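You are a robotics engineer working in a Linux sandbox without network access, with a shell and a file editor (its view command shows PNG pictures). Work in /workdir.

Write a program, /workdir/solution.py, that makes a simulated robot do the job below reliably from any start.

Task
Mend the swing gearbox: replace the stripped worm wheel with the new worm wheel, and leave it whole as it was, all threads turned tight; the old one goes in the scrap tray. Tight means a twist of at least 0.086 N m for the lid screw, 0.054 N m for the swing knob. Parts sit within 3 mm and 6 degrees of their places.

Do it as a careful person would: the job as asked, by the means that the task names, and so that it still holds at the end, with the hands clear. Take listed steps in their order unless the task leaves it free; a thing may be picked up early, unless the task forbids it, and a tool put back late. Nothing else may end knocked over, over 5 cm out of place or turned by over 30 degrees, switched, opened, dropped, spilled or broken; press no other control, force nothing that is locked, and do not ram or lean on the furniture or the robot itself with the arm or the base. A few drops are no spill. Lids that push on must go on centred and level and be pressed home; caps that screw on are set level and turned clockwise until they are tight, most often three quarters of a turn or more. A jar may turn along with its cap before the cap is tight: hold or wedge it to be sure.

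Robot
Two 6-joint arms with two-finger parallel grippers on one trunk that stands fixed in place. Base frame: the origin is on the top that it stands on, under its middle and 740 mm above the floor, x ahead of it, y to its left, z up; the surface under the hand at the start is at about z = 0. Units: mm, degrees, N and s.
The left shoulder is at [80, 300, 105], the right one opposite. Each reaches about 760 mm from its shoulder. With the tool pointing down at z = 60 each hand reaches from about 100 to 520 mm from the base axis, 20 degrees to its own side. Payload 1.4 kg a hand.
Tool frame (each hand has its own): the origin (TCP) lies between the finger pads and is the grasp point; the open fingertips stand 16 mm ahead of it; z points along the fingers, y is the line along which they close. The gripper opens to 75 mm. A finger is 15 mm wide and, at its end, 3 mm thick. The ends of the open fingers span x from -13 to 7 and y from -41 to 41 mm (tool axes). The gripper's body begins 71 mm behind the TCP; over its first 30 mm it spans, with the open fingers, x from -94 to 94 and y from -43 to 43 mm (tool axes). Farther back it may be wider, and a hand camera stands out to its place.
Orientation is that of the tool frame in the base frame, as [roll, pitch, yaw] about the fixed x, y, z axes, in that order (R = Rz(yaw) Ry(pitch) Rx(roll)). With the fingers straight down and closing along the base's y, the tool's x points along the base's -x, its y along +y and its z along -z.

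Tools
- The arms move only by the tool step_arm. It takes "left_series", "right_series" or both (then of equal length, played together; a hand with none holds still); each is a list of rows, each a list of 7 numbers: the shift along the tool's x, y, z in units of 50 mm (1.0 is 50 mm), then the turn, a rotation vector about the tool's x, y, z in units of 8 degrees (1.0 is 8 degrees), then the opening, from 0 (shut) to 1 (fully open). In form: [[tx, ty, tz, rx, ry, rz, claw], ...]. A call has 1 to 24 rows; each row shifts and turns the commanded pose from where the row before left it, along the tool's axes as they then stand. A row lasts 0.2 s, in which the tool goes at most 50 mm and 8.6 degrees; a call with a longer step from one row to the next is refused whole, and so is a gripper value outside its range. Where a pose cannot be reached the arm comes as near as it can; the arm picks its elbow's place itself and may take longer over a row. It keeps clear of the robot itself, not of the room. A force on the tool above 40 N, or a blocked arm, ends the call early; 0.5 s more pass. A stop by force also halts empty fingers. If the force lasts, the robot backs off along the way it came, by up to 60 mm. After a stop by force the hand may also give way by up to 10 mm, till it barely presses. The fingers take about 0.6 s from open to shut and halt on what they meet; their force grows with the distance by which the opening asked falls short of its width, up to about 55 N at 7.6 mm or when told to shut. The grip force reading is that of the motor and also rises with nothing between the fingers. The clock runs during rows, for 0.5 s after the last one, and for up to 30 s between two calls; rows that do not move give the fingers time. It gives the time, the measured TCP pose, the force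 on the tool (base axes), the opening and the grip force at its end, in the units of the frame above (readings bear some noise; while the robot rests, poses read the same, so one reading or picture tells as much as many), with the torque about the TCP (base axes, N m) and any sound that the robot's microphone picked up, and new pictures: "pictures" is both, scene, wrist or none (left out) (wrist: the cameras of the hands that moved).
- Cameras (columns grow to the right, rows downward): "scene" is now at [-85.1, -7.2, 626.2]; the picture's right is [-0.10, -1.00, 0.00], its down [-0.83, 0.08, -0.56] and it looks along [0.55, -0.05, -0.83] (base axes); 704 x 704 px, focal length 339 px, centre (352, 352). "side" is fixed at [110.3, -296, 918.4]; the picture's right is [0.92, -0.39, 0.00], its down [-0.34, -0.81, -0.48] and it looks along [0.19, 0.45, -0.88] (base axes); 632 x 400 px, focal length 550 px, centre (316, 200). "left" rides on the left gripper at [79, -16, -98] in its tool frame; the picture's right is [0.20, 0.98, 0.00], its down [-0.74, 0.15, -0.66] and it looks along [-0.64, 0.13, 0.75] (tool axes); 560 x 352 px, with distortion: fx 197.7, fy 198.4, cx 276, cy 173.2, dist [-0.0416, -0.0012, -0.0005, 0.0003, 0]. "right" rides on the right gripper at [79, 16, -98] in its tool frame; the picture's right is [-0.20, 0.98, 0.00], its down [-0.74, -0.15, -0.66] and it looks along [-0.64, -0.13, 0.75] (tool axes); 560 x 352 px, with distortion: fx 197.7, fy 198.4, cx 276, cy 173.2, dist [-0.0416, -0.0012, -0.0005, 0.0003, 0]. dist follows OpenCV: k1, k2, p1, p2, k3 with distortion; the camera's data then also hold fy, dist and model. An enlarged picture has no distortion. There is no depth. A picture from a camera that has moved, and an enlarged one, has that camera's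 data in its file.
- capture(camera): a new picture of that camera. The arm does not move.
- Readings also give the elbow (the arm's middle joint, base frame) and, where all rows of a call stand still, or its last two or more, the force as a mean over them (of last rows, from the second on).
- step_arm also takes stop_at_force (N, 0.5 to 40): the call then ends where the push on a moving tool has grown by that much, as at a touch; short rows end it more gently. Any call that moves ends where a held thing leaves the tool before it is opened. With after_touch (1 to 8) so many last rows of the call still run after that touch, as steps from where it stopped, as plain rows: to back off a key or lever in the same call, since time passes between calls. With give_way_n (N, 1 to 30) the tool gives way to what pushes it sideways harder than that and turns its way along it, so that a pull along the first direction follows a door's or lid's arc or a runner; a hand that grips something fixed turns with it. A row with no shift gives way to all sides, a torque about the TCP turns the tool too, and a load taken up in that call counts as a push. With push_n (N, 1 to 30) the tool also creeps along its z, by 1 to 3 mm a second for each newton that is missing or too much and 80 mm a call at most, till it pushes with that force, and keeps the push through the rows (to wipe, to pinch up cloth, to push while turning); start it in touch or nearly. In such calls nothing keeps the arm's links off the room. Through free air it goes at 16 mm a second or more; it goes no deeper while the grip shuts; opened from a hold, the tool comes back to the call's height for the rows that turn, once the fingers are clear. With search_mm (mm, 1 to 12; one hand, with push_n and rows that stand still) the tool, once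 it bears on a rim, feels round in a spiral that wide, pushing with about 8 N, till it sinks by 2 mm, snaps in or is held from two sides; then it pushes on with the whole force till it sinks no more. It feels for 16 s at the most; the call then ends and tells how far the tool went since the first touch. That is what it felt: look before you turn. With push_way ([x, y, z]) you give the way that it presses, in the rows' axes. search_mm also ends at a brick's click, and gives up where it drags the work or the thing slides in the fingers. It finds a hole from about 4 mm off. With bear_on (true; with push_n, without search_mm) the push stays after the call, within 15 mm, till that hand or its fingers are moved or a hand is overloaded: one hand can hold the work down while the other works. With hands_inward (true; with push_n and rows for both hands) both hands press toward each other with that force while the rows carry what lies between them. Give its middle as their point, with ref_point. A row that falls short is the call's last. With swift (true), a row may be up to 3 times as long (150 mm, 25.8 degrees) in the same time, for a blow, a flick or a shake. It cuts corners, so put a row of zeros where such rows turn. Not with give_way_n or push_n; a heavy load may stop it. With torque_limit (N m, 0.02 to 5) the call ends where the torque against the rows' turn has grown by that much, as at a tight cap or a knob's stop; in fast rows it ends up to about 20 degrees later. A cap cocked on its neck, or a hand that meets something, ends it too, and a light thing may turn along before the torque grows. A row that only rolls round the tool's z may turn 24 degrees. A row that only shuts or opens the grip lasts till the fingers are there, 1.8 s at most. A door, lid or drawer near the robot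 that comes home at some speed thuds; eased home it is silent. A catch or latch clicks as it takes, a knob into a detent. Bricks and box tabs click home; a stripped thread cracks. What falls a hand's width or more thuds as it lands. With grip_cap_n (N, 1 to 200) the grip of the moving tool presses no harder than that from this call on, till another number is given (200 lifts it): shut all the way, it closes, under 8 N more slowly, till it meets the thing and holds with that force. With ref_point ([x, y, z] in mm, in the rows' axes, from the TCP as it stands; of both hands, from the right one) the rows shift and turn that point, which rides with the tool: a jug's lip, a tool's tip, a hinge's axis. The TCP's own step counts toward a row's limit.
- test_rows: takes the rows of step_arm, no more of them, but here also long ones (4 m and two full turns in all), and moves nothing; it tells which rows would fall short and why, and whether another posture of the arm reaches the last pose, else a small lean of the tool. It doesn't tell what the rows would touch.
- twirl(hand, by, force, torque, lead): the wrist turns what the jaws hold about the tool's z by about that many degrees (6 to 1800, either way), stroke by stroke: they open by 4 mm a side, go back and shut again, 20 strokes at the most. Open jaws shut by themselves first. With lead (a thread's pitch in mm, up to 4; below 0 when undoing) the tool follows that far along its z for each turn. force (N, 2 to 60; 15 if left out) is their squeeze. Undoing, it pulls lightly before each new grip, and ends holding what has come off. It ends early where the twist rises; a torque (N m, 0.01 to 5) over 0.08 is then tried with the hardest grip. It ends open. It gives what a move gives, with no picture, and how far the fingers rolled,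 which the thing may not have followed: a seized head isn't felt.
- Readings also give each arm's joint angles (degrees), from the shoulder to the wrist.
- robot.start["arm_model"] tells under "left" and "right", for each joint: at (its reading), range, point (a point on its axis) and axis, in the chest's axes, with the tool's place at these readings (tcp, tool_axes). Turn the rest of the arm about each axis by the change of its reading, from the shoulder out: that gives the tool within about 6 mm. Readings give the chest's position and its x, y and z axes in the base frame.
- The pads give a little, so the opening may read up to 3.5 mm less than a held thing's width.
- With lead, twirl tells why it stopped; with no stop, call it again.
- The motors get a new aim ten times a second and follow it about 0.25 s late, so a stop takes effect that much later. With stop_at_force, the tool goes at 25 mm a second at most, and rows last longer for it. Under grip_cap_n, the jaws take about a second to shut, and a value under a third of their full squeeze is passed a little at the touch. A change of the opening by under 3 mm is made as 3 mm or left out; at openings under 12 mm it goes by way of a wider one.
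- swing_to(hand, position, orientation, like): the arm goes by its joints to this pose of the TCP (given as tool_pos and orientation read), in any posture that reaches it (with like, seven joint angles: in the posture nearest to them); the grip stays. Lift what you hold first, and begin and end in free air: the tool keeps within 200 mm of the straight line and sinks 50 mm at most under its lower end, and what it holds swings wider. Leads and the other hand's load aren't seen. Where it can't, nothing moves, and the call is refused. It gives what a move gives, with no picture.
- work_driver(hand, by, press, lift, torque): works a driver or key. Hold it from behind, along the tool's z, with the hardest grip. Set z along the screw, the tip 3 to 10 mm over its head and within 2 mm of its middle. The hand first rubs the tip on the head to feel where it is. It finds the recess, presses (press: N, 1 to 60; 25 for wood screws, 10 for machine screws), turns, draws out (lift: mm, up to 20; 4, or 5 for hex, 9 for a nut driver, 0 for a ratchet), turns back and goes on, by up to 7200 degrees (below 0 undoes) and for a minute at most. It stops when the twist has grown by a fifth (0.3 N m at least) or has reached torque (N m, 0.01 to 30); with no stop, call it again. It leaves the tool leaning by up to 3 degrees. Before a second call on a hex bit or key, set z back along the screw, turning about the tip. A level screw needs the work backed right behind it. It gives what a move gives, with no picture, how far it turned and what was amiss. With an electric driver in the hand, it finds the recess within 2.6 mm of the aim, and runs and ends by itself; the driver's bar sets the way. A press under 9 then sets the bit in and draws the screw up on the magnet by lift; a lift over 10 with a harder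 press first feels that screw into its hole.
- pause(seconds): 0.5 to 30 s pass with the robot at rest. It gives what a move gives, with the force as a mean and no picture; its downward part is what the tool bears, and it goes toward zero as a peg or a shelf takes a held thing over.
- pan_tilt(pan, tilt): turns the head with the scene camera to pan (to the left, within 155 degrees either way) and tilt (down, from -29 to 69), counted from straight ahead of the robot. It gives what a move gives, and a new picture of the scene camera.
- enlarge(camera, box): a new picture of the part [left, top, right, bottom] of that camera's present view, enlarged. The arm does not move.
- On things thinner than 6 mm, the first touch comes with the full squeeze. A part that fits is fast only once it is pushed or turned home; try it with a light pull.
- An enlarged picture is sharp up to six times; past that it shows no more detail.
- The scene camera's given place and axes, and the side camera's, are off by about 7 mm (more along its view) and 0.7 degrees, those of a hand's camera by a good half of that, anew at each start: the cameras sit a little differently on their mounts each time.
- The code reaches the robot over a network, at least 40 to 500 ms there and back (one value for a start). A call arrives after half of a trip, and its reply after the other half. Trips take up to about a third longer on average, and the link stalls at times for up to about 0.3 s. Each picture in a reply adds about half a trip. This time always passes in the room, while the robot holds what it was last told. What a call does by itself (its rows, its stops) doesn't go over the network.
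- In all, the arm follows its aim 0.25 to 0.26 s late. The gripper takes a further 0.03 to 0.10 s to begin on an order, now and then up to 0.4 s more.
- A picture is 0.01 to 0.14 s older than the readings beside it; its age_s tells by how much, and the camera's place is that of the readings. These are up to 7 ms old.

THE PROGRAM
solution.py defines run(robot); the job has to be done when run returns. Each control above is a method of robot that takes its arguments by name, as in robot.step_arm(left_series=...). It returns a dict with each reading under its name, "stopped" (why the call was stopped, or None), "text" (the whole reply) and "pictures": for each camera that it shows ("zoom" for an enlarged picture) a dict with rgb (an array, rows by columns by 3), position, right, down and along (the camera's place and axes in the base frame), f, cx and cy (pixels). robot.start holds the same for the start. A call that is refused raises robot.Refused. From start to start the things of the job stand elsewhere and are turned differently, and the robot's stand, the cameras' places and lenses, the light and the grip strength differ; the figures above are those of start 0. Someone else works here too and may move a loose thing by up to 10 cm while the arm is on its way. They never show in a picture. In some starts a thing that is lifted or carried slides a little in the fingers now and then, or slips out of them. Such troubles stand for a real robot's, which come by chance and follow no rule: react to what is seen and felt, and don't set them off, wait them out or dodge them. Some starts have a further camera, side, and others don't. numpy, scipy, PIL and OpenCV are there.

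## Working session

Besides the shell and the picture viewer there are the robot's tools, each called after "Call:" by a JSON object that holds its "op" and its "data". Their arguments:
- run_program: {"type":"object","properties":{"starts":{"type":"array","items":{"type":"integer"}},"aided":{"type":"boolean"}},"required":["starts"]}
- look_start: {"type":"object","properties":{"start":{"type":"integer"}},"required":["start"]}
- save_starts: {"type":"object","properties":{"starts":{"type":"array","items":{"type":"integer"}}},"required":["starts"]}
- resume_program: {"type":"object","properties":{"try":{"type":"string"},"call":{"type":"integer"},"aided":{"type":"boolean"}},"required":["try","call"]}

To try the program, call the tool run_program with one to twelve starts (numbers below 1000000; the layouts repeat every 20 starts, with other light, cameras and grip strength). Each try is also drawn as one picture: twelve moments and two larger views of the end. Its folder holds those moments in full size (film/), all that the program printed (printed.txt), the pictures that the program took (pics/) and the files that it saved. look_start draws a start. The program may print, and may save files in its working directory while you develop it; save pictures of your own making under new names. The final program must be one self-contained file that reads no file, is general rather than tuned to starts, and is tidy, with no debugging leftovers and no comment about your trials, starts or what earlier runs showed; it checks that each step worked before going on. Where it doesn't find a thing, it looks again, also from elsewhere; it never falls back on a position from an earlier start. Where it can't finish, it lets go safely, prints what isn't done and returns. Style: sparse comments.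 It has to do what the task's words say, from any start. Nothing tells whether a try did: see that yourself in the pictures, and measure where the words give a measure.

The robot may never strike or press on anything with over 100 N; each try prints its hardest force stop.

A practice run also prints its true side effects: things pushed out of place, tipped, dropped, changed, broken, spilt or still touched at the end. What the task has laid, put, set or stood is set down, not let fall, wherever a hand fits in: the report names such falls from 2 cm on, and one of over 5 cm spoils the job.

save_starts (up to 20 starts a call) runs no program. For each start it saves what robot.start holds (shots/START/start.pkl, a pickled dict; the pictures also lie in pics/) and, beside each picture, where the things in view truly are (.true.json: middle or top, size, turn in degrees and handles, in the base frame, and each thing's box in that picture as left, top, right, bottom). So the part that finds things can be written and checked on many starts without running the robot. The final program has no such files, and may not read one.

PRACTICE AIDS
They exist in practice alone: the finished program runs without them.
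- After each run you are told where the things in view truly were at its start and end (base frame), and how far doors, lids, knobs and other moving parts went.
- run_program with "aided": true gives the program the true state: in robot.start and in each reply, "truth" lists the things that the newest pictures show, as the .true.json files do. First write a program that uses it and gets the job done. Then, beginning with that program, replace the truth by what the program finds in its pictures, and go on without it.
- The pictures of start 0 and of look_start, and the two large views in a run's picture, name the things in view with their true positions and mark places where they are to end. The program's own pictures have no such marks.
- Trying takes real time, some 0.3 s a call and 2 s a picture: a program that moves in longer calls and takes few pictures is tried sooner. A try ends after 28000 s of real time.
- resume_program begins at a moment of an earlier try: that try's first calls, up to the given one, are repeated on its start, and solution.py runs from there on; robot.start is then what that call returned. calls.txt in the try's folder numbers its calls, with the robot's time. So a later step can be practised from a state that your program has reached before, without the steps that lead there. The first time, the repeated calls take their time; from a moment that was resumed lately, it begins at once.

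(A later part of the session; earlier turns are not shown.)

View /workdir/runs/002_start0/pics/001_zoom.png

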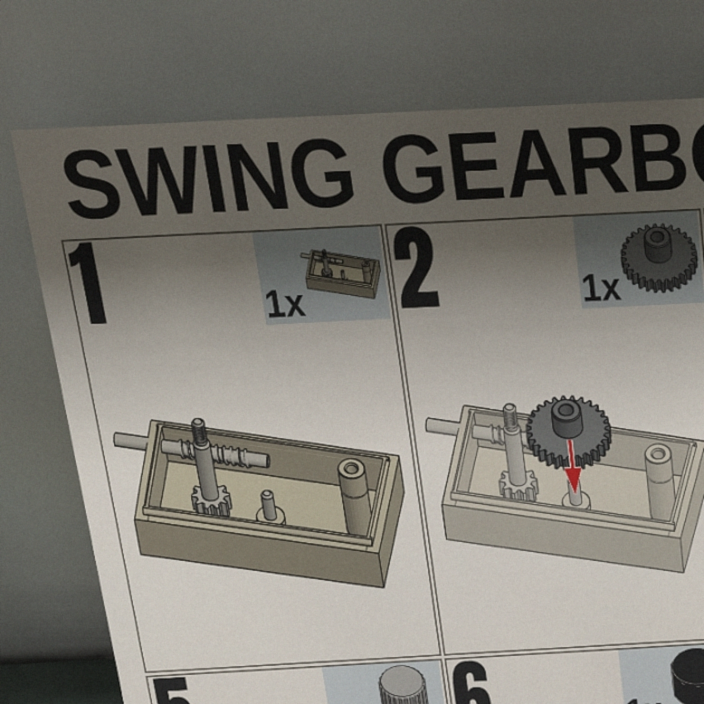

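View /workdir/runs/002_start0/pics/002_zoom.png

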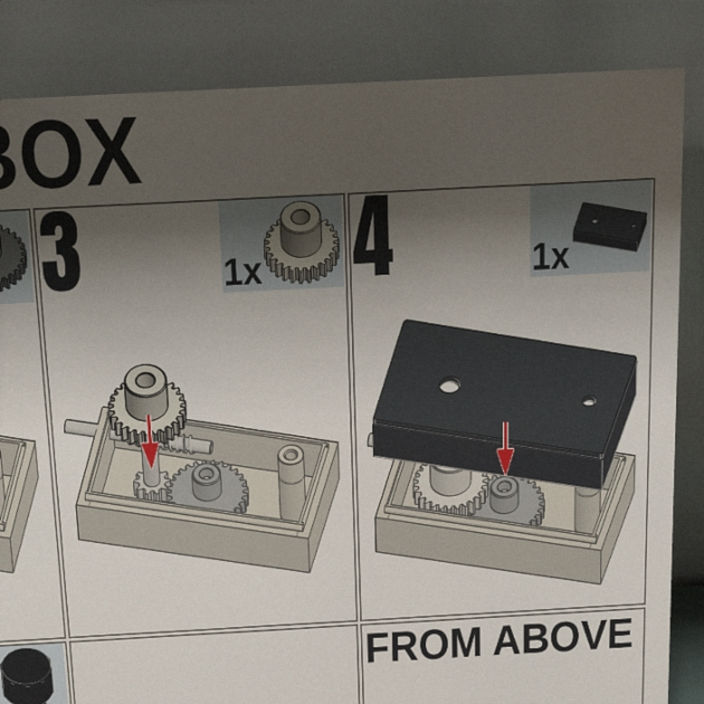

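View /workdir/runs/002_start0/pics/003_zoom.png

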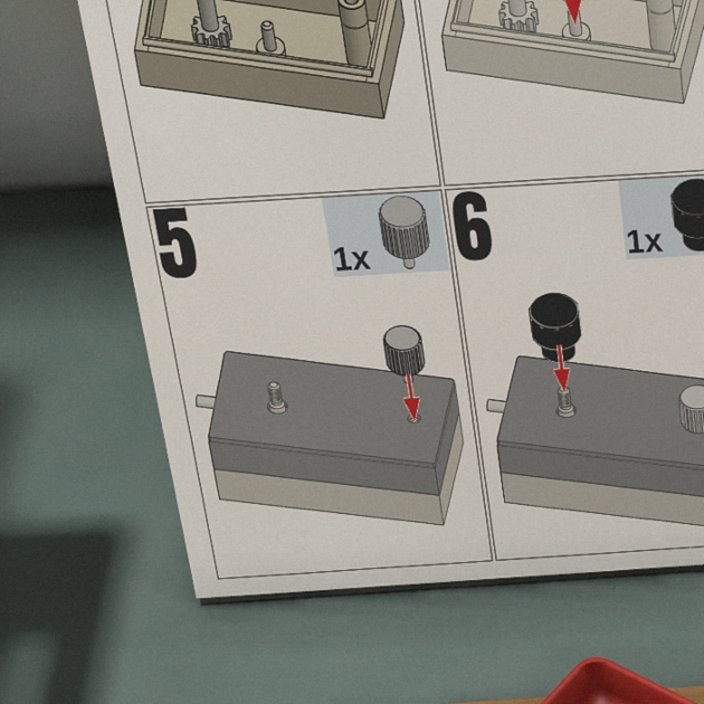

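View /workdir/runs/002_start0/pics/004_zoom.png

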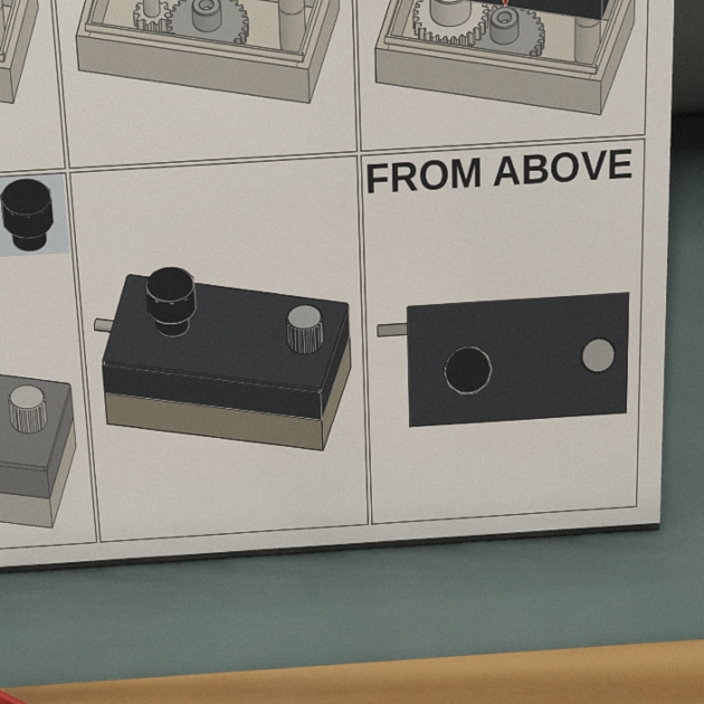

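View /workdir/runs/002_start0/pics/005_zoom.png

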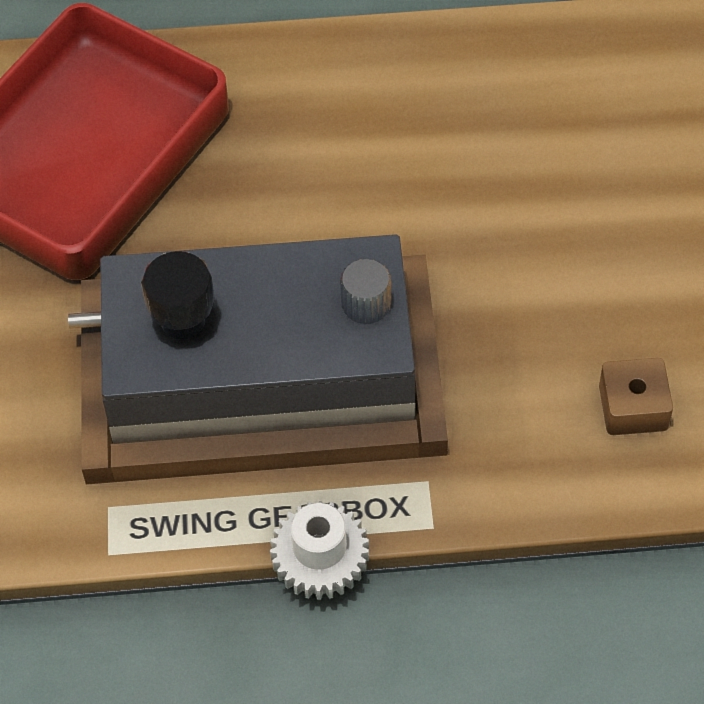

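View /workdir/runs/002_start0/pics/007_zoom.png

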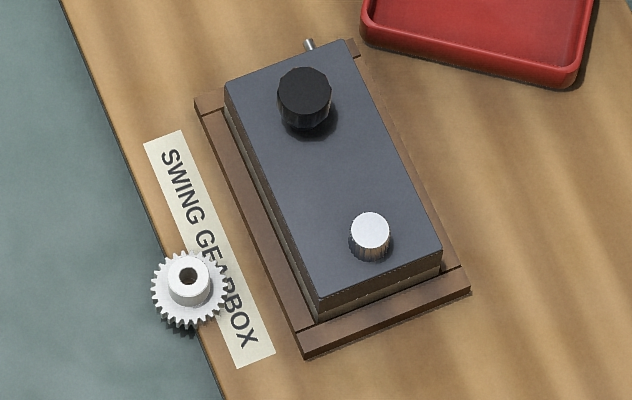

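```bash
cd /workdir; cat > lay.py <<'EOF'
import json, pickle, numpy as np, cv2
ims=[]
for s in range(20):
    d=pickle.load(open(f'shots/{s}/start.pkl','rb'))
    t=json.load(open(f'shots/{s}/pics/000_scene.true.json'))['things']
    print('---',s, list(d['pictures']), d['head pan, tilt'], d['left_tool_pos'], d['right_tool_pos'], d['chest position'], d['pictures']['scene']['position'], d['pictures']['scene']['f'], d['pictures']['scene']['rgb'].shape)
    for x in t:
        if x['name'] in('scrap',): continue
        print('   ',x['name'],x.get('centre'),x['size'],x['yaw'],x.get('foot_top_z'))
    im=d['pictures']['scene']['rgb']
    ims.append(cv2.resize(im,(400,400),interpolation=cv2.INTER_AREA))
g=np.vstack([np.hstack(ims[i*5:i*5+5]) for i in range(4)])
cv2.imwrite('pics/all.png',g[...,::-1])
EOF
python3 lay.py
```

```text
--- 0 ['scene', 'right', 'left', 'side'] [-5.5, 56.3] [397.4, 294.5, 143.7] [311.5, -294.5, 132.7] [0.2, 0.1, 105.1] [-85.1  -7.2 626.2] 339.2 (704, 704, 3)
    new worm wheel [198.0, -11.0, 23.0] [32.0, 32.0, 21.0] 170.0 [12.0, 33.0]
    gearbox lid [270.0, 5.0, 43.0] [104.0, 56.0, 21.0] -90.0 [32.0, 53.0]
    lid screw [270.0, -33.0, 55.0] [17.0, 17.0, 28.0] -90.0 [41.0, 69.0]
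    swing knob [267.0, 29.0, 69.0] [23.0, 23.0, 26.0] -90.0 [56.0, 82.0]
    scrap tray [373.0, 68.0, 23.0] [100.0, 75.0, 22.0] 143.0 [12.0, 34.0]
    gearbox housing [270.0, 12.0, 40.0] [118.0, 56.0, 55.0] -90.0 [12.0, 67.0]
    gearbox board [315.0, 5.0, 13.0] [500.0, 240.0, 26.0] -90.0 [0.0, 26.0]
    gearbox leaflet [595.0, 5.0, 133.0] [420.0, 193.0, 265.0] -90.0 [0.0, 265.0]
--- 1 ['scene', 'right', 'left', 'side'] [-2.0, 53.5] [398.5, 294.7, 115.4] [397.7, -294.1, 122.9] [0.1, -0.1, 104.9] [-81.6  -2.7 630. ] 304.7 (704, 704, 3)
    new worm wheel [303.0, 138.0, 23.0] [32.0, 32.0, 21.0] -99.0 [12.0, 33.0]
    gearbox lid [270.0, -95.0, 43.0] [104.0, 56.0, 21.0] -90.0 [32.0, 53.0]
    lid screw [270.0, -133.0, 55.0] [17.0, 17.0, 28.0] -90.0 [41.0, 69.0]
    swing knob [267.0, -71.0, 69.0] [23.0, 23.0, 26.0] -90.0 [56.0, 82.0]
    gearbox board [315.0, -95.0, 13.0] [500.0, 240.0, 26.0] -90.0 [0.0, 26.0]
    gearbox housing [270.0, -88.0, 40.0] [118.0, 56.0, 55.0] -90.0 [12.0, 67.0]
    gearbox leaflet [595.0, -95.0, 133.0] [420.0, 193.0, 265.0] -90.0 [0.0, 265.0]
    scrap tray [373.0, -34.0, 23.0] [100.0, 75.0, 22.0] -31.0 [12.0, 34.0]
--- 2 ['scene', 'right', 'left', 'side'] [7.1, 58.3] [398.0, 294.2, 117.3] [398.7, -294.8, 122.7] [0.0, 0.0, 105.0] [-87.8   8.9 623.5] 363.2 (704, 704, 3)
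    new worm wheel [285.0, 116.0, 23.0] [32.0, 32.0, 21.0] 59.0 [12.0, 33.0]
    gearbox lid [270.0, -95.0, 43.0] [104.0, 56.0, 21.0] -90.0 [32.0, 53.0]
    lid screw [270.0, -133.0, 55.0] [17.0, 17.0, 28.0] -90.0 [41.0, 69.0]
    swing knob [267.0, -71.0, 69.0] [23.0, 23.0, 26.0] -90.0 [56.0, 82.0]
    scrap tray [373.0, -77.0, 23.0] [100.0, 75.0, 22.0] -112.0 [12.0, 34.0]
    gearbox board [315.0, -95.0, 13.0] [500.0, 240.0, 26.0] -90.0 [0.0, 26.0]
    gearbox housing [270.0, -88.0, 40.0] [118.0, 56.0, 55.0] -90.0 [12.0, 67.0]
    gearbox leaflet [595.0, -95.0, 133.0] [420.0, 193.0, 265.0] -90.0 [0.0, 265.0]
--- 3 ['scene', 'right', 'left', 'side'] [3.4, 58.4] [397.4, 294.4, 104.3] [387.9, -219.7, 122.9] [0.0, 0.1, 105.1] [-87.5   4.3 623.4] 265.0 (704, 704, 3)
    new worm wheel [251.0, 86.0, 23.0] [32.0, 32.0, 21.0] -56.0 [12.0, 33.0]
    gearbox lid [220.0, -45.0, 43.0] [104.0, 56.0, 21.0] -90.0 [32.0, 53.0]
    lid screw [220.0, -83.0, 55.0] [17.0, 17.0, 28.0] -90.0 [41.0, 69.0]
    swing knob [217.0, -21.0, 69.0] [23.0, 23.0, 26.0] -90.0 [56.0, 82.0]
    scrap tray [325.0, 125.0, 23.0] [100.0, 75.0, 22.0] -90.0 [12.0, 34.0]
    gearbox leaflet [545.0, -45.0, 133.0] [420.0, 193.0, 265.0] -90.0 [0.0, 265.0]
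    gearbox board [265.0, -45.0, 13.0] [500.0, 240.0, 26.0] -90.0 [0.0, 26.0]
    gearbox housing [220.0, -38.0, 40.0] [118.0, 56.0, 55.0] -90.0 [12.0, 67.0]
--- 4 ['scene', 'right', 'left', 'side'] [-19.8, 47.8] [395.3, 294.3, 118.8] [397.8, -294.4, 121.6] [0.1, -0.0, 105.1] [-80.5 -28.5 638.1] 364.1 (704, 704, 3)
    new worm wheel [262.0, -40.0, 23.0] [32.0, 32.0, 21.0] 175.0 [12.0, 33.0]
    gearbox lid [270.0, -145.0, 43.0] [104.0, 56.0, 21.0] -90.0 [32.0, 53.0]
    lid screw [270.0, -183.0, 55.0] [17.0, 17.0, 28.0] -90.0 [41.0, 69.0]
    swing knob [267.0, -121.0, 69.0] [23.0, 23.0, 26.0] -90.0 [56.0, 82.0]
    gearbox board [315.0, -145.0, 13.0] [500.0, 240.0, 26.0] -90.0 [0.0, 26.0]
    gearbox housing [270.0, -138.0, 40.0] [118.0, 56.0, 55.0] -90.0 [12.0, 67.0]
    gearbox leaflet [595.0, -145.0, 133.0] [420.0, 193.0, 265.0] -90.0 [0.0, 265.0]
    scrap tray [375.0, 25.0, 23.0] [100.0, 75.0, 22.0] -90.0 [12.0, 34.0]
--- 5 ['scene', 'right', 'left', 'side'] [6.8, 59.6] [397.1, 293.9, 122.2] [307.1, -294.4, 129.2] [-0.1, -0.0, 105.0] [-89.3   8.5 621.9] 278.1 (704, 704, 3)
    new worm wheel [186.0, 71.0, 18.0] [32.0, 32.0, 21.0] -29.0 [-4.0, 40.0]
    gearbox lid [270.0, 5.0, 43.0] [104.0, 56.0, 21.0] -90.0 [32.0, 53.0]
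    lid screw [270.0, -33.0, 55.0] [17.0, 17.0, 28.0] -90.0 [41.0, 69.0]
    swing knob [267.0, 29.0, 69.0] [23.0, 23.0, 26.0] -90.0 [56.0, 82.0]
    scrap tray [375.0, 175.0, 23.0] [100.0, 75.0, 22.0] -90.0 [12.0, 34.0]
    gearbox housing [270.0, 12.0, 40.0] [118.0, 56.0, 55.0] -90.0 [12.0, 67.0]
    gearbox board [315.0, 5.0, 13.0] [500.0, 240.0, 26.0] -90.0 [0.0, 26.0]
    gearbox leaflet [595.0, 5.0, 133.0] [420.0, 193.0, 265.0] -90.0 [0.0, 265.0]
--- 6 ['scene', 'right', 'left', 'side'] [5.3, 68.3] [398.1, 294.6, 114.7] [388.0, -220.0, 122.1] [0.2, -0.0, 104.9] [-100.8    5.5  612. ] 344.2 (704, 704, 3)
    new worm wheel [166.0, 93.0, 23.0] [32.0, 32.0, 21.0] 161.0 [12.0, 33.0]
    gearbox lid [220.0, -45.0, 43.0] [104.0, 56.0, 21.0] -90.0 [32.0, 53.0]
    lid screw [220.0, -83.0, 55.0] [17.0, 17.0, 28.0] -90.0 [41.0, 69.0]
    swing knob [217.0, -21.0, 69.0] [23.0, 23.0, 26.0] -90.0 [56.0, 82.0]
    scrap tray [325.0, 125.0, 23.0] [100.0, 75.0, 22.0] -90.0 [12.0, 34.0]
    gearbox leaflet [545.0, -45.0, 133.0] [420.0, 193.0, 265.0] -90.0 [0.0, 265.0]
    gearbox board [265.0, -45.0, 13.0] [500.0, 240.0, 26.0] -90.0 [0.0, 26.0]
    gearbox housing [220.0, -38.0, 40.0] [118.0, 56.0, 55.0] -90.0 [12.0, 67.0]
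--- 7 ['scene', 'right', 'left', 'side'] [-0.5, 59.4] [398.1, 294.2, 124.8] [388.1, -219.1, 127.9] [-0.1, -0.2, 105.0] [-88.5  -0.7 622.2] 350.4 (704, 704, 3)
    new worm wheel [192.0, 71.0, 23.0] [32.0, 32.0, 21.0] -81.0 [12.0, 33.0]
    gearbox lid [220.0, -95.0, 43.0] [104.0, 56.0, 21.0] -90.0 [32.0, 53.0]
    lid screw [220.0, -133.0, 55.0] [17.0, 17.0, 28.0] -90.0 [41.0, 69.0]
    swing knob [217.0, -71.0, 69.0] [23.0, 23.0, 26.0] -90.0 [56.0, 82.0]
    gearbox leaflet [545.0, -95.0, 133.0] [420.0, 193.0, 265.0] -90.0 [0.0, 265.0]
    gearbox board [265.0, -95.0, 13.0] [500.0, 240.0, 26.0] -90.0 [0.0, 26.0]
    gearbox housing [220.0, -88.0, 40.0] [118.0, 56.0, 55.0] -90.0 [12.0, 67.0]
    scrap tray [325.0, -19.0, 23.0] [100.0, 75.0, 22.0] -46.0 [12.0, 34.0]
--- 8 ['scene', 'right', 'left', 'side'] [5.1, 59.4] [396.9, 293.7, 114.9] [388.4, -220.1, 122.8] [-0.1, -0.0, 105.2] [-88.9   6.3 622.2] 290.6 (704, 704, 3)
    new worm wheel [291.0, -105.0, 23.0] [32.0, 32.0, 21.0] 173.0 [12.0, 33.0]
    gearbox lid [220.0, -45.0, 43.0] [104.0, 56.0, 21.0] -90.0 [32.0, 53.0]
    lid screw [220.0, -83.0, 55.0] [17.0, 17.0, 28.0] -90.0 [41.0, 69.0]
    swing knob [217.0, -21.0, 69.0] [23.0, 23.0, 26.0] -90.0 [56.0, 82.0]
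    gearbox leaflet [545.0, -45.0, 133.0] [420.0, 193.0, 265.0] -90.0 [0.0, 265.0]
    gearbox board [265.0, -45.0, 13.0] [500.0, 240.0, 26.0] -90.0 [0.0, 26.0]
    scrap tray [321.0, 74.0, 23.0] [100.0, 75.0, 22.0] -106.0 [12.0, 34.0]
    gearbox housing [220.0, -38.0, 40.0] [118.0, 56.0, 55.0] -90.0 [12.0, 67.0]
--- 9 ['scene', 'right', 'left', 'side'] [-21.7, 68.7] [396.3, 293.5, 114.8] [397.8, -294.2, 121.9] [0.1, -0.0, 105.1] [-105.2  -21.7  611.6] 282.3 (704, 704, 3)
    new worm wheel [223.0, -33.0, 23.0] [32.0, 32.0, 21.0] -128.0 [12.0, 33.0]
    gearbox lid [270.0, -145.0, 43.0] [104.0, 56.0, 21.0] -90.0 [32.0, 53.0]
    lid screw [270.0, -183.0, 55.0] [17.0, 17.0, 28.0] -90.0 [41.0, 69.0]
    swing knob [267.0, -121.0, 69.0] [23.0, 23.0, 26.0] -90.0 [56.0, 82.0]
    gearbox board [315.0, -145.0, 13.0] [500.0, 240.0, 26.0] -90.0 [0.0, 26.0]
    gearbox housing [270.0, -138.0, 40.0] [118.0, 56.0, 55.0] -90.0 [12.0, 67.0]
    gearbox leaflet [595.0, -145.0, 133.0] [420.0, 193.0, 265.0] -90.0 [0.0, 265.0]
    scrap tray [371.0, 1.0, 23.0] [100.0, 75.0, 22.0] 70.0 [12.0, 34.0]
--- 10 ['scene', 'right', 'left', 'side'] [6.8, 59.2] [397.8, 294.3, 115.2] [388.3, -219.3, 122.8] [-0.3, 0.1, 105.0] [-88.8   8.5 622.5] 341.7 (704, 704, 3)
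    new worm wheel [304.0, -100.0, 23.0] [32.0, 32.0, 21.0] -173.0 [12.0, 33.0]
    gearbox lid [220.0, -45.0, 43.0] [104.0, 56.0, 21.0] -90.0 [32.0, 53.0]
    lid screw [220.0, -83.0, 55.0] [17.0, 17.0, 28.0] -90.0 [41.0, 69.0]
    swing knob [217.0, -21.0, 69.0] [23.0, 23.0, 26.0] -90.0 [56.0, 82.0]
    scrap tray [325.0, 125.0, 23.0] [100.0, 75.0, 22.0] -90.0 [12.0, 34.0]
    gearbox leaflet [545.0, -45.0, 133.0] [420.0, 193.0, 265.0] -90.0 [0.0, 265.0]
    gearbox board [265.0, -45.0, 13.0] [500.0, 240.0, 26.0] -90.0 [0.0, 26.0]
    gearbox housing [220.0, -38.0, 40.0] [118.0, 56.0, 55.0] -90.0 [12.0, 67.0]
--- 11 ['scene', 'right', 'left', 'side'] [18.5, 68.5] [397.7, 294.3, 115.2] [388.0, -220.5, 122.1] [-0.1, -0.1, 104.8] [-103.8   18.8  611.9] 289.6 (704, 704, 3)
    new worm wheel [200.0, 3.0, 23.0] [32.0, 32.0, 21.0] 131.0 [12.0, 33.0]
    gearbox lid [270.0, -45.0, 43.0] [104.0, 56.0, 21.0] -90.0 [32.0, 53.0]
    lid screw [270.0, -83.0, 55.0] [17.0, 17.0, 28.0] -90.0 [41.0, 69.0]
    swing knob [267.0, -21.0, 69.0] [23.0, 23.0, 26.0] -90.0 [56.0, 82.0]
    scrap tray [375.0, 125.0, 23.0] [100.0, 75.0, 22.0] -90.0 [12.0, 34.0]
    gearbox board [315.0, -45.0, 13.0] [500.0, 240.0, 26.0] -90.0 [0.0, 26.0]
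    gearbox housing [270.0, -38.0, 40.0] [118.0, 56.0, 55.0] -90.0 [12.0, 67.0]
    gearbox leaflet [595.0, -45.0, 133.0] [420.0, 193.0, 265.0] -90.0 [0.0, 265.0]
--- 12 ['scene', 'right', 'left', 'side'] [5.3, 57.1] [397.3, 294.4, 114.1] [388.1, -219.5, 121.9] [-0.1, 0.1, 105.1] [-86.    6.9 625.2] 300.4 (704, 704, 3)
    new worm wheel [202.0, 88.0, 23.0] [32.0, 32.0, 21.0] 139.0 [12.0, 33.0]
    gearbox lid [220.0, -95.0, 43.0] [104.0, 56.0, 21.0] -90.0 [32.0, 53.0]
    lid screw [220.0, -133.0, 55.0] [17.0, 17.0, 28.0] -90.0 [41.0, 69.0]
    swing knob [217.0, -71.0, 69.0] [23.0, 23.0, 26.0] -90.0 [56.0, 82.0]
    gearbox leaflet [545.0, -78.0, 133.0] [420.0, 193.0, 265.0] -89.0 [0.0, 265.0]
    gearbox board [265.0, -95.0, 13.0] [500.0, 240.0, 26.0] -90.0 [0.0, 26.0]
    gearbox housing [220.0, -88.0, 40.0] [118.0, 56.0, 55.0] -90.0 [12.0, 67.0]
    scrap tray [316.0, 56.0, 23.0] [100.0, 75.0, 22.0] 167.0 [12.0, 34.0]
--- 13 ['scene', 'right', 'left', 'side'] [12.2, 56.2] [397.3, 294.3, 110.4] [397.8, -293.8, 121.9] [-0.0, 0.2, 105.1] [-86.3  15.9 626.4] 340.6 (704, 704, 3)
    new worm wheel [229.0, 131.0, 23.0] [32.0, 32.0, 21.0] -104.0 [12.0, 33.0]
    gearbox lid [270.0, -95.0, 43.0] [104.0, 56.0, 21.0] -90.0 [32.0, 53.0]
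    lid screw [270.0, -133.0, 55.0] [17.0, 17.0, 28.0] -90.0 [41.0, 69.0]
    swing knob [267.0, -71.0, 69.0] [23.0, 23.0, 26.0] -90.0 [56.0, 82.0]
    scrap tray [375.0, 75.0, 23.0] [100.0, 75.0, 22.0] -90.0 [12.0, 34.0]
    gearbox board [315.0, -95.0, 13.0] [500.0, 240.0, 26.0] -90.0 [0.0, 26.0]
    gearbox housing [270.0, -88.0, 40.0] [118.0, 56.0, 55.0] -90.0 [12.0, 67.0]
    gearbox leaflet [595.0, -95.0, 133.0] [420.0, 193.0, 265.0] -90.0 [0.0, 265.0]
--- 14 ['scene', 'right', 'left', 'side'] [2.4, 58.8] [397.8, 295.0, 115.8] [387.6, -219.7, 123.2] [-0.1, -0.1, 104.9] [-87.8   2.9 623. ] 279.8 (704, 704, 3)
    new worm wheel [283.0, -150.0, 23.0] [32.0, 32.0, 21.0] 168.0 [12.0, 33.0]
    gearbox lid [220.0, -45.0, 43.0] [104.0, 56.0, 21.0] -90.0 [32.0, 53.0]
    lid screw [220.0, -83.0, 55.0] [17.0, 17.0, 28.0] -90.0 [41.0, 69.0]
    swing knob [217.0, -21.0, 69.0] [23.0, 23.0, 26.0] -90.0 [56.0, 82.0]
    scrap tray [325.0, 125.0, 23.0] [100.0, 75.0, 22.0] -90.0 [12.0, 34.0]
    gearbox leaflet [544.0, -70.0, 133.0] [420.0, 193.0, 265.0] -87.0 [0.0, 265.0]
    gearbox board [265.0, -45.0, 13.0] [500.0, 240.0, 26.0] -90.0 [0.0, 26.0]
    gearbox housing [220.0, -38.0, 40.0] [118.0, 56.0, 55.0] -90.0 [12.0, 67.0]
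--- 15 ['scene', 'right', 'left', 'side'] [8.3, 48.7] [395.8, 294.3, 120.5] [397.6, -294.0, 122.7] [-0.1, 0.1, 105.0] [-77.3  12.1 636.7] 346.2 (704, 704, 3)
    new worm wheel [237.0, 103.0, 23.0] [32.0, 32.0, 21.0] -91.0 [12.0, 33.0]
    gearbox lid [270.0, -95.0, 43.0] [104.0, 56.0, 21.0] -90.0 [32.0, 53.0]
    lid screw [270.0, -133.0, 55.0] [17.0, 17.0, 28.0] -90.0 [41.0, 69.0]
    swing knob [267.0, -71.0, 69.0] [23.0, 23.0, 26.0] -90.0 [56.0, 82.0]
    scrap tray [373.0, -83.0, 23.0] [100.0, 75.0, 22.0] -97.0 [12.0, 34.0]
    gearbox board [315.0, -95.0, 13.0] [500.0, 240.0, 26.0] -90.0 [0.0, 26.0]
    gearbox housing [270.0, -88.0, 40.0] [118.0, 56.0, 55.0] -90.0 [12.0, 67.0]
    gearbox leaflet [595.0, -95.0, 133.0] [420.0, 193.0, 265.0] -90.0 [0.0, 265.0]
--- 16 ['scene', 'right', 'left', 'side'] [1.4, 57.2] [397.8, 294.3, 117.0] [388.5, -219.6, 121.8] [-0.0, -0.0, 105.0] [-85.9   1.8 625. ] 313.1 (704, 704, 3)
    new worm wheel [303.0, -11.0, 23.0] [32.0, 32.0, 21.0] 95.0 [12.0, 33.0]
    gearbox lid [220.0, -45.0, 43.0] [104.0, 56.0, 21.0] -90.0 [32.0, 53.0]
    lid screw [220.0, -83.0, 55.0] [17.0, 17.0, 28.0] -90.0 [41.0, 69.0]
    swing knob [217.0, -21.0, 69.0] [23.0, 23.0, 26.0] -90.0 [56.0, 82.0]
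    scrap tray [325.0, 125.0, 23.0] [100.0, 75.0, 22.0] -90.0 [12.0, 34.0]
    gearbox leaflet [545.0, -45.0, 133.0] [420.0, 193.0, 265.0] -90.0 [0.0, 265.0]
    gearbox board [265.0, -45.0, 13.0] [500.0, 240.0, 26.0] -90.0 [0.0, 26.0]
    gearbox housing [220.0, -38.0, 40.0] [118.0, 56.0, 55.0] -90.0 [12.0, 67.0]
--- 17 ['scene', 'right', 'left', 'side'] [-12.6, 55.6] [398.0, 294.2, 115.0] [388.4, -219.9, 122.4] [0.1, -0.1, 105.2] [-85.8 -16.6 627. ] 285.7 (704, 704, 3)
    new worm wheel [252.0, -149.0, 23.0] [32.0, 32.0, 21.0] 79.0 [12.0, 33.0]
    gearbox lid [220.0, -45.0, 43.0] [104.0, 56.0, 21.0] -90.0 [32.0, 53.0]
    lid screw [220.0, -83.0, 55.0] [17.0, 17.0, 28.0] -90.0 [41.0, 69.0]
    swing knob [217.0, -21.0, 69.0] [23.0, 23.0, 26.0] -90.0 [56.0, 82.0]
    scrap tray [322.0, 107.0, 23.0] [100.0, 75.0, 22.0] 14.0 [12.0, 34.0]
    gearbox leaflet [544.0, -38.0, 133.0] [420.0, 193.0, 265.0] -87.0 [0.0, 265.0]
    gearbox board [265.0, -45.0, 13.0] [500.0, 240.0, 26.0] -90.0 [0.0, 26.0]
    gearbox housing [220.0, -38.0, 40.0] [118.0, 56.0, 55.0] -90.0 [12.0, 67.0]
--- 18 ['scene', 'right', 'left', 'side'] [25.5, 51.3] [397.6, 294.2, 118.4] [308.0, -295.2, 130.4] [-0.1, -0.1, 104.9] [-87.   34.8 633. ] 289.7 (704, 704, 3)
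    new worm wheel [214.0, 159.0, 23.0] [32.0, 32.0, 21.0] 157.0 [12.0, 33.0]
    gearbox lid [270.0, 5.0, 43.0] [104.0, 56.0, 21.0] -90.0 [32.0, 53.0]
    lid screw [270.0, -33.0, 55.0] [17.0, 17.0, 28.0] -90.0 [41.0, 69.0]
    swing knob [267.0, 29.0, 69.0] [23.0, 23.0, 26.0] -90.0 [56.0, 82.0]
    scrap tray [375.0, 59.0, 23.0] [100.0, 75.0, 22.0] -6.0 [12.0, 34.0]
    gearbox board [315.0, 5.0, 13.0] [500.0, 240.0, 26.0] -90.0 [0.0, 26.0]
    gearbox housing [270.0, 12.0, 40.0] [118.0, 56.0, 55.0] -90.0 [12.0, 67.0]
    gearbox leaflet [595.0, 5.0, 133.0] [420.0, 193.0, 265.0] -90.0 [0.0, 265.0]
--- 19 ['scene', 'right', 'left', 'side'] [2.8, 59.2] [397.4, 294.3, 104.3] [398.4, -294.1, 122.6] [-0.1, 0.1, 105.0] [-88.3   3.5 622.5] 302.7 (704, 704, 3)
    new worm wheel [210.0, 10.0, 23.0] [32.0, 32.0, 21.0] -165.0 [12.0, 33.0]
    gearbox lid [270.0, -95.0, 43.0] [104.0, 56.0, 21.0] -90.0 [32.0, 53.0]
    lid screw [270.0, -133.0, 55.0] [17.0, 17.0, 28.0] -90.0 [41.0, 69.0]
    swing knob [267.0, -71.0, 69.0] [23.0, 23.0, 26.0] -90.0 [56.0, 82.0]
    gearbox board [315.0, -95.0, 13.0] [500.0, 240.0, 26.0] -90.0 [0.0, 26.0]
    gearbox housing [270.0, -88.0, 40.0] [118.0, 56.0, 55.0] -90.0 [12.0, 67.0]
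    scrap tray [372.0, 39.0, 23.0] [100.0, 75.0, 22.0] -21.0 [12.0, 34.0]
    gearbox leaflet [595.0, -95.0, 133.0] [420.0, 193.0, 265.0] -90.0 [0.0, 265.0]
```

View /workdir/pics/all.png

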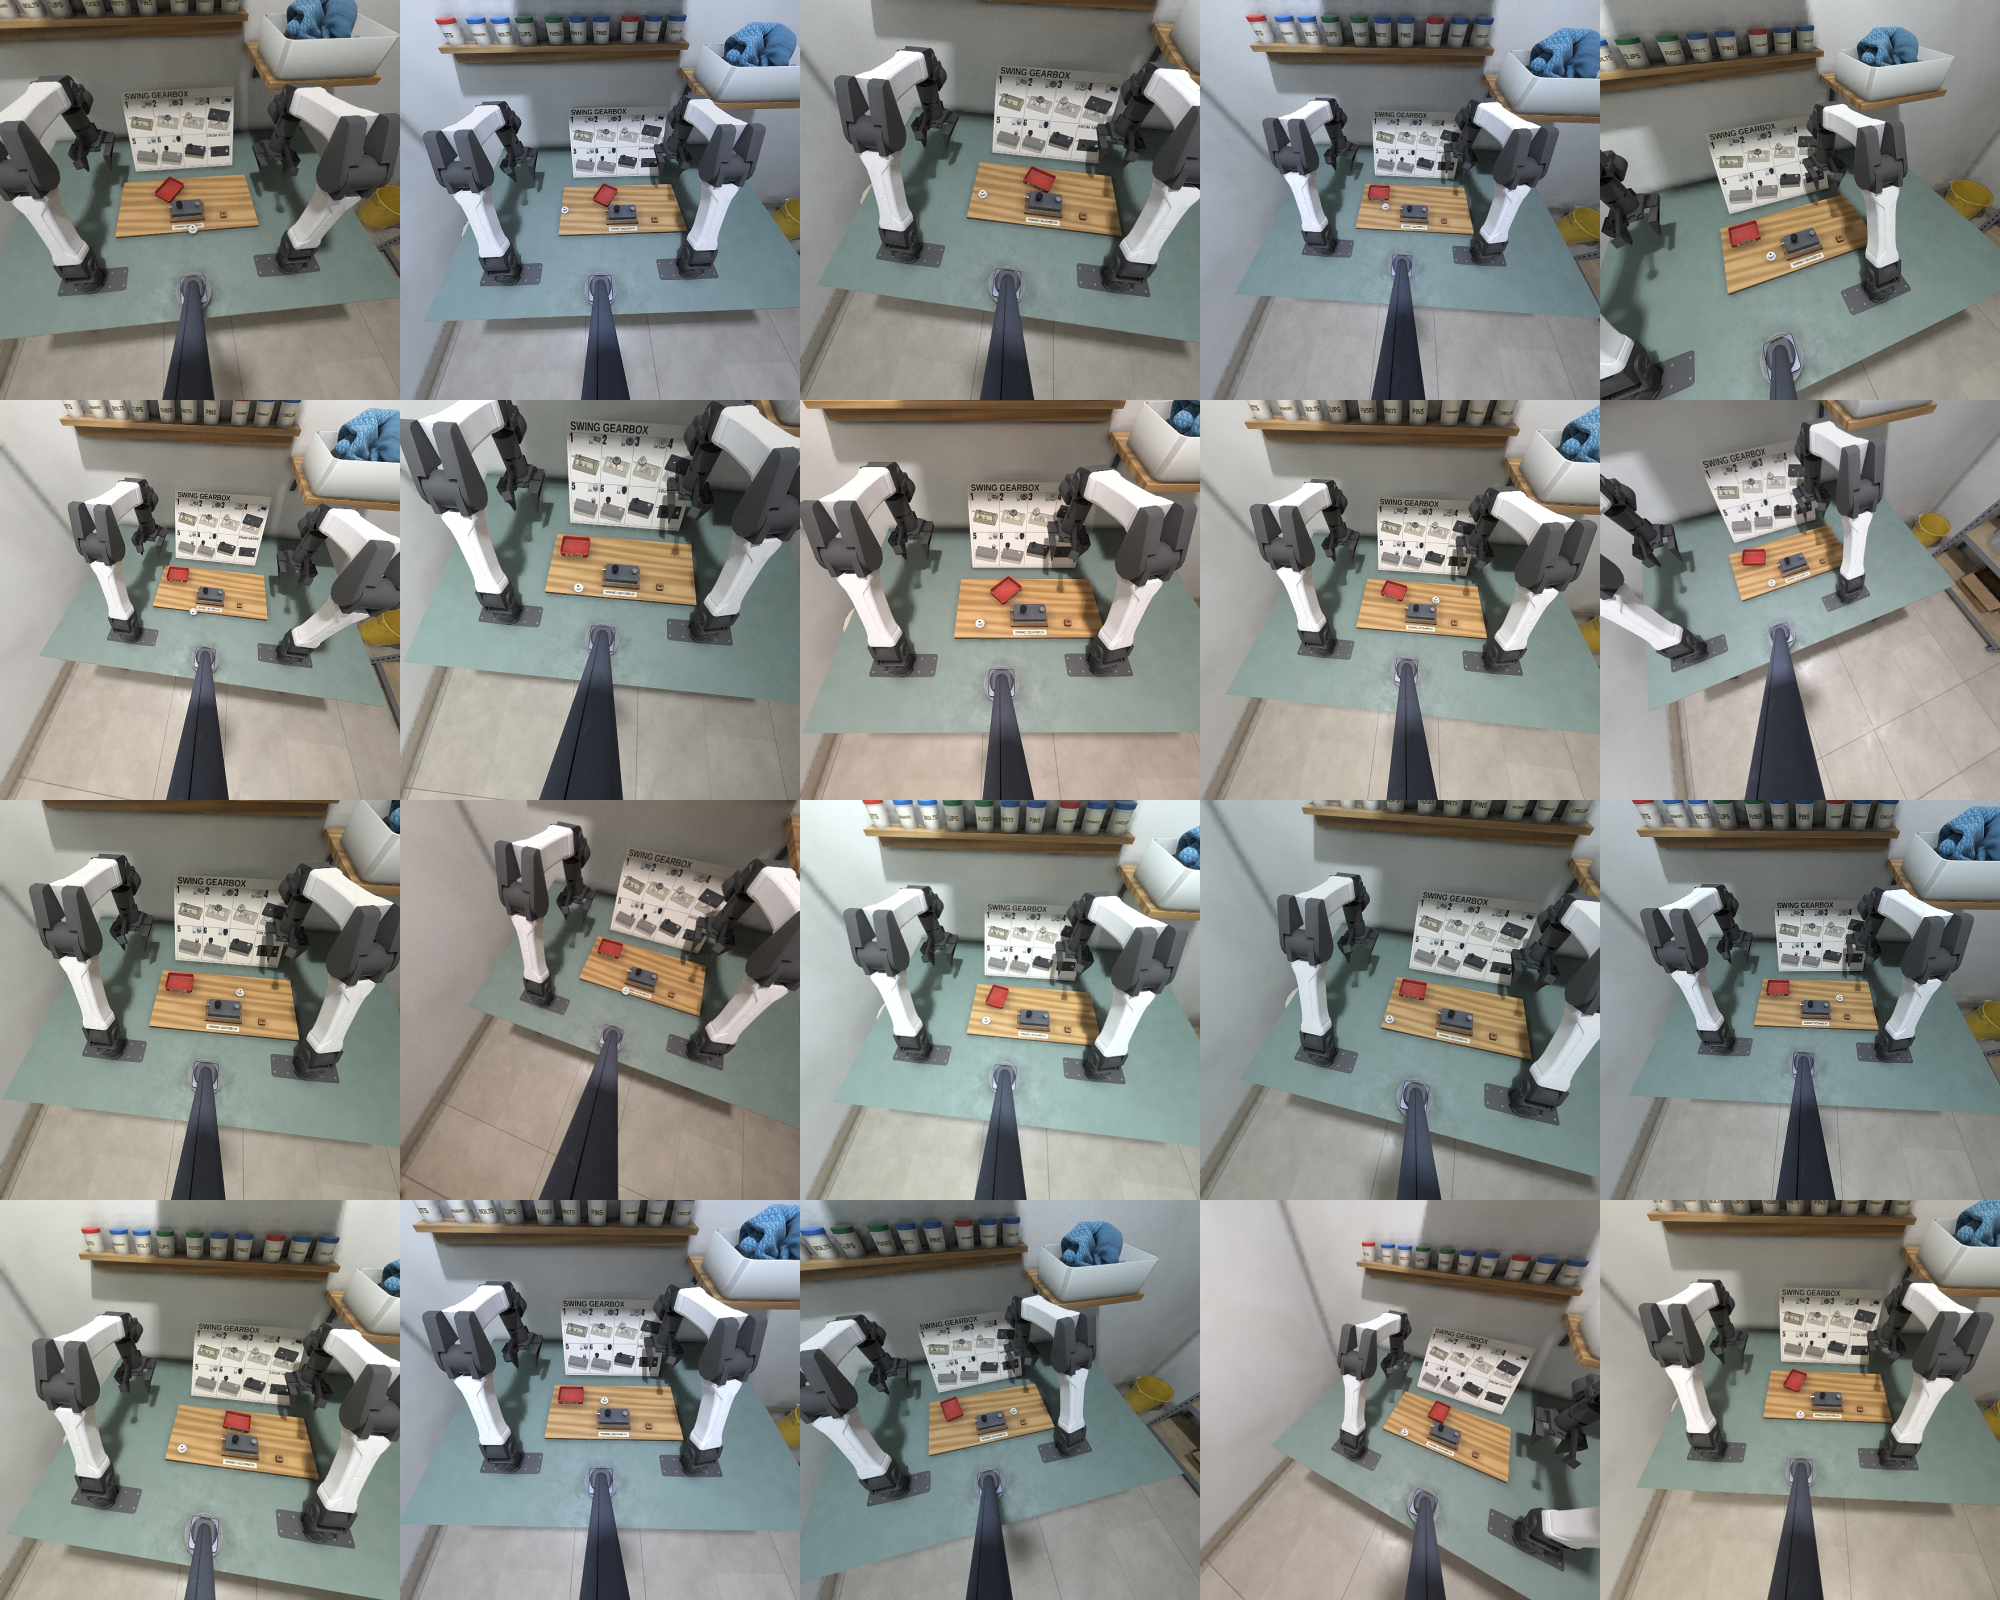

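```bash
cd /workdir; cat > kin.py <<'EOF'
import numpy as np, pickle
from scipy.spatial.transform import Rotation as Rot
from scipy.optimize import least_squares
class Kin:
    def __init__(s, start, side):
        m=start['arm_model'][side]
        s.at=np.array(m['at']); s.rng=np.array(m['range']); s.pt=np.array(m['point'])+np.array(start['chest position']); s.ax=np.array(m['axis'])
        s.tcp=np.array(m['tcp'])+np.array(start['chest position']); s.R=np.array(m['tool_axes'])
    def fk(s,q):
        p=s.tcp.copy(); R=s.R.T.copy()
        for j in (6,5,4,3,1,0):
            r=Rot.from_rotvec(s.ax[j]/np.linalg.norm(s.ax[j])*np.radians(q[j]-s.at[j])).as_matrix()
            p=r@(p-s.pt[j])+s.pt[j]; R=r@R
        return p,R
    def ik(s,p,R,q0=None):
        idx=[0,1,3,4,5,6]
        def f(x):
            q=np.zeros(7); q[idx]=x
            a,b=s.fk(q)
            return np.r_[a-p,200*Rot.from_matrix(b@R.T).as_rotvec()]
        r=least_squares(f,(s.at if q0 is None else q0)[idx])
        q=np.zeros(7); q[idx]=r.x
        return q,np.abs(r.fun).max()
def down(yaw):
    return Rot.from_euler('xyz',[180,0,180+yaw],degrees=True).as_matrix()
if __name__=='__main__':
    d=pickle.load(open('shots/0/start.pkl','rb'))
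    k=Kin(d,'right')
    print(k.fk(k.at)[1], Rot.from_euler('xyz',d['right_orientation'],degrees=True).as_matrix())
    for r in (120,160,200,260,300,350,400,430,450,470,500,550):
        print(r,[ (z,np.round(k.ik(np.array([60+r,-294.5,z]),down(0))[0][[1,3,4]]).astype(int).tolist()) for z in (25,60,100,140,180)])
    for p in ([267,29,70],[270,-183,60],[220,-133,60]):
        for yaw in (-90,0,45,90,135,180):
            print(p,yaw,np.round(k.ik(np.array(p),down(yaw))[0]))
EOF
python3 kin.py
```

```text
[[-0.9998  0.0047  0.0209]
 [ 0.0049  0.9999  0.0097]
 [-0.0208  0.0098 -0.9997]] [[-0.99976698  0.00501638  0.02099581]
 [ 0.00523482  0.99993261  0.01036199]
 [-0.02094242  0.01046949 -0.99972586]]
120 [(25, [-21, 145, 56]), (60, [-23, 138, 65]), (100, [-24, 129, 75]), (140, [-24, 120, 84]), (180, [-22, 109, 92])]
160 [(25, [-10, 137, 53]), (60, [-13, 131, 62]), (100, [-15, 123, 72]), (140, [-15, 114, 81]), (180, [-13, 104, 90])]
200 [(25, [-1, 129, 52]), (60, [-4, 124, 61]), (100, [-6, 116, 70]), (140, [-6, 107, 79]), (180, [-5, 97, 88])]
260 [(25, [11, 116, 53]), (60, [9, 110, 61]), (100, [7, 103, 70]), (140, [7, 94, 79]), (180, [8, 83, 89])]
300 [(25, [19, 105, 56]), (60, [17, 100, 63]), (100, [16, 92, 72]), (140, [16, 83, 81]), (180, [18, 72, 91])]
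350 [(25, [30, 90, 60]), (60, [28, 84, 68]), (100, [27, 76, 76]), (140, [28, 66, 86]), (180, [32, 51, 97])]
400 [(25, [41, 71, 68]), (60, [41, 64, 75]), (100, [41, 54, 85]), (140, [45, 37, 97]), (180, [53, 14, 112])]
430 [(25, [50, 56, 74]), (60, [50, 48, 82]), (100, [55, 30, 95]), (140, [58, 14, 106]), (180, [54, 14, 107])]
450 [(25, [57, 42, 80]), (60, [61, 28, 91]), (100, [63, 14, 101]), (140, [59, 14, 103]), (180, [54, 14, 104])]
470 [(25, [72, 14, 94]), (60, [68, 14, 96]), (100, [63, 14, 98]), (140, [59, 14, 100]), (180, [55, 14, 101])]
500 [(25, [72, 14, 90]), (60, [68, 14, 92]), (100, [64, 14, 94]), (140, [60, 14, 96]), (180, [56, 14, 97])]
550 [(25, [73, 14, 82]), (60, [69, 14, 84]), (100, [65, 14, 86]), (140, [61, 14, 88]), (180, [57, 14, 89])]
[267, 29, 70] -90 [ 54.  19.   0.  96.  66.  90. 144.]
[267, 29, 70] 0 [53. 33.  0. 75. 72. 90. 53.]
[267, 29, 70] 45 [57. 37.  0. 68. 75. 90. 12.]
[267, 29, 70] 90 [ 61.  36.   0.  70.  74.  90. -29.]
[267, 29, 70] 135 [ 64.  29.   0.  80.  71.  90. -71.]
[267, 29, 70] 180 [ 64.  22.   0.  91.  67.  90. 244.]
[270, -183, 60] -90 [ 19.  -9.   0. 128.  61.  90. 109.]
[270, -183, 60] 0 [ 25.   4.   0. 116.  61.  90.  25.]
[270, -183, 60] 45 [ 32.   4.   0. 115.  61.  90. -13.]
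[270, -183, 60] 90 [ 37.   0.   0. 119.  60.  90. -53.]
[270, -183, 60] 135 [ 40.  -7.   0. 126.  61.  90. -95.]
[270, -183, 60] 180 [ 35. -13.   0. 131.  62.  90. 215.]
[220, -133, 60] -90 [ 38. -14.   0. 132.  62.  90. 128.]
[220, -133, 60] 0 [ 39.   0.   0. 119.  60.  90.  39.]
[220, -133, 60] 45 [ 46.   3.   0. 117.  60.  90.   1.]
[220, -133, 60] 90 [ 53.   0.   0. 119.  60.  90. -37.]
[220, -133, 60] 135 [ 57.  -6.   0. 125.  61.  90. -78.]
[220, -133, 60] 180 [ 55. -13.   0. 131.  62.  90. 235.]
```

Call:
{"op": "look_start", "data": {"start": 5}}

```text
time: 0.0
left_tool_pos: [397.1, 293.9, 122.2]
left_orientation: [-179.2, -0.8, -179.7]
left_contact_force: [-0.5, -0.5, 0.3]
left_ft_torque: [0.02, 0.02, 0.06]
left_width: 74.9
left_finger_force: 0.1
left_joint angles: [0.5, 25.3, 0.0, 74.3, 81.2, 89.2, 0.8]
left_elbow: [193.0, 298.9, 343.9]
right_tool_pos: [307.1, -294.4, 129.2]
right_orientation: [179.3, 0.3, 179.9]
right_contact_force: [0.4, -0.3, -0.5]
right_ft_torque: [0.02, -0.02, 0.0]
right_width: 74.9
right_finger_force: 0.1
right_joint angles: [0.7, 3.8, 0.0, 99.7, 76.2, 89.4, 0.8]
right_elbow: [97.0, -299.9, 368.0]
chest position: [-0.1, -0.0, 105.0]
chest axes: [[1.0, 0.0, 0.0], [0.0, 1.0, 0.0], [0.0, 0.0, 1.0]]
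head pan, tilt: [6.8, 59.6]
pictures: runs/003_start5/pics/000_scene.png, runs/003_start5/pics/000_right.png, runs/003_start5/pics/000_left.png, runs/003_start5/pics/000_side.png
```

```bash
cd /workdir; cat > lib0.py <<'EOF'
import numpy as np
from scipy.spatial.transform import Rotation as Rot
def down(yaw, pitch=0):
    return Rot.from_euler('z',yaw,degrees=True).as_matrix()@Rot.from_euler('y',pitch,degrees=True).as_matrix()@np.diag([-1.,1,-1])
def pose(r,h):
    return np.array(r[h+'_tool_pos'],float), Rot.from_euler('xyz',r[h+'_orientation'],degrees=True).as_matrix()
def rows_to(p0,R0,p1,R1,claw,step=40,turn=8):
    rv=Rot.from_matrix(R0.T@R1).as_rotvec()
    n=int(max(1,np.ceil(np.linalg.norm(p1-p0)/step),np.ceil(np.degrees(np.linalg.norm(rv))/turn)))
    rows=[];R=R0
    for i in range(n):
        rows.append([*(R.T@(p1-p0)/n/50),*(np.degrees(rv)/n/8),claw])
        R=R@Rot.from_rotvec(rv/n).as_matrix()
    return [[float(x) for x in r] for r in rows]
def show(r,h,tag=''):
    print(tag,'t',r['time'],r[h+'_tool_pos'],r[h+'_orientation'],'F',r[h+'_contact_force'],'T',r[h+'_ft_torque'],'w',r[h+'_width'],r[h+'_finger_force'],'q',r[h+'_joint angles'],r['stopped'] or '')
EOF
cat > solution.py <<'EOF'
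import sys, os
print(os.getcwd(), os.path.exists('/workdir/lib0.py'), sys.version)
sys.path.insert(0,'/workdir')
from lib0 import *
def run(robot):
    r=robot.start; h='right'
    show(r,h)
    robot.enlarge(camera='side', box=[230,230,335,297])
    for i in range(2):
        r=robot.step_arm(right_series=[[0,0,0,0,0,0,1]]); show(r,h,'zero')
    p,R=pose(r,h)
    tgt=np.array([267,29,125.]);Rt=down(45)
    r=robot.step_arm(right_series=rows_to(p,R,tgt,Rt,1),pictures='both'); show(r,h,'go')
    print(r['text'])
    for i in range(2):
        r=robot.step_arm(right_series=[[0,0,0,0,0,0,1]]); show(r,h,'zero')
    for ax in range(3):
        for sg in (1,-1):
            for i in range(5):
                row=[0,0,0,0,0,0,1]; row[ax]=sg*1/50
                r=robot.step_arm(right_series=[row]); show(r,h,f'{ax} {sg}')
    robot.enlarge(camera='right', box=[140,30,420,206])
EOF
```

```text
(no output)
```

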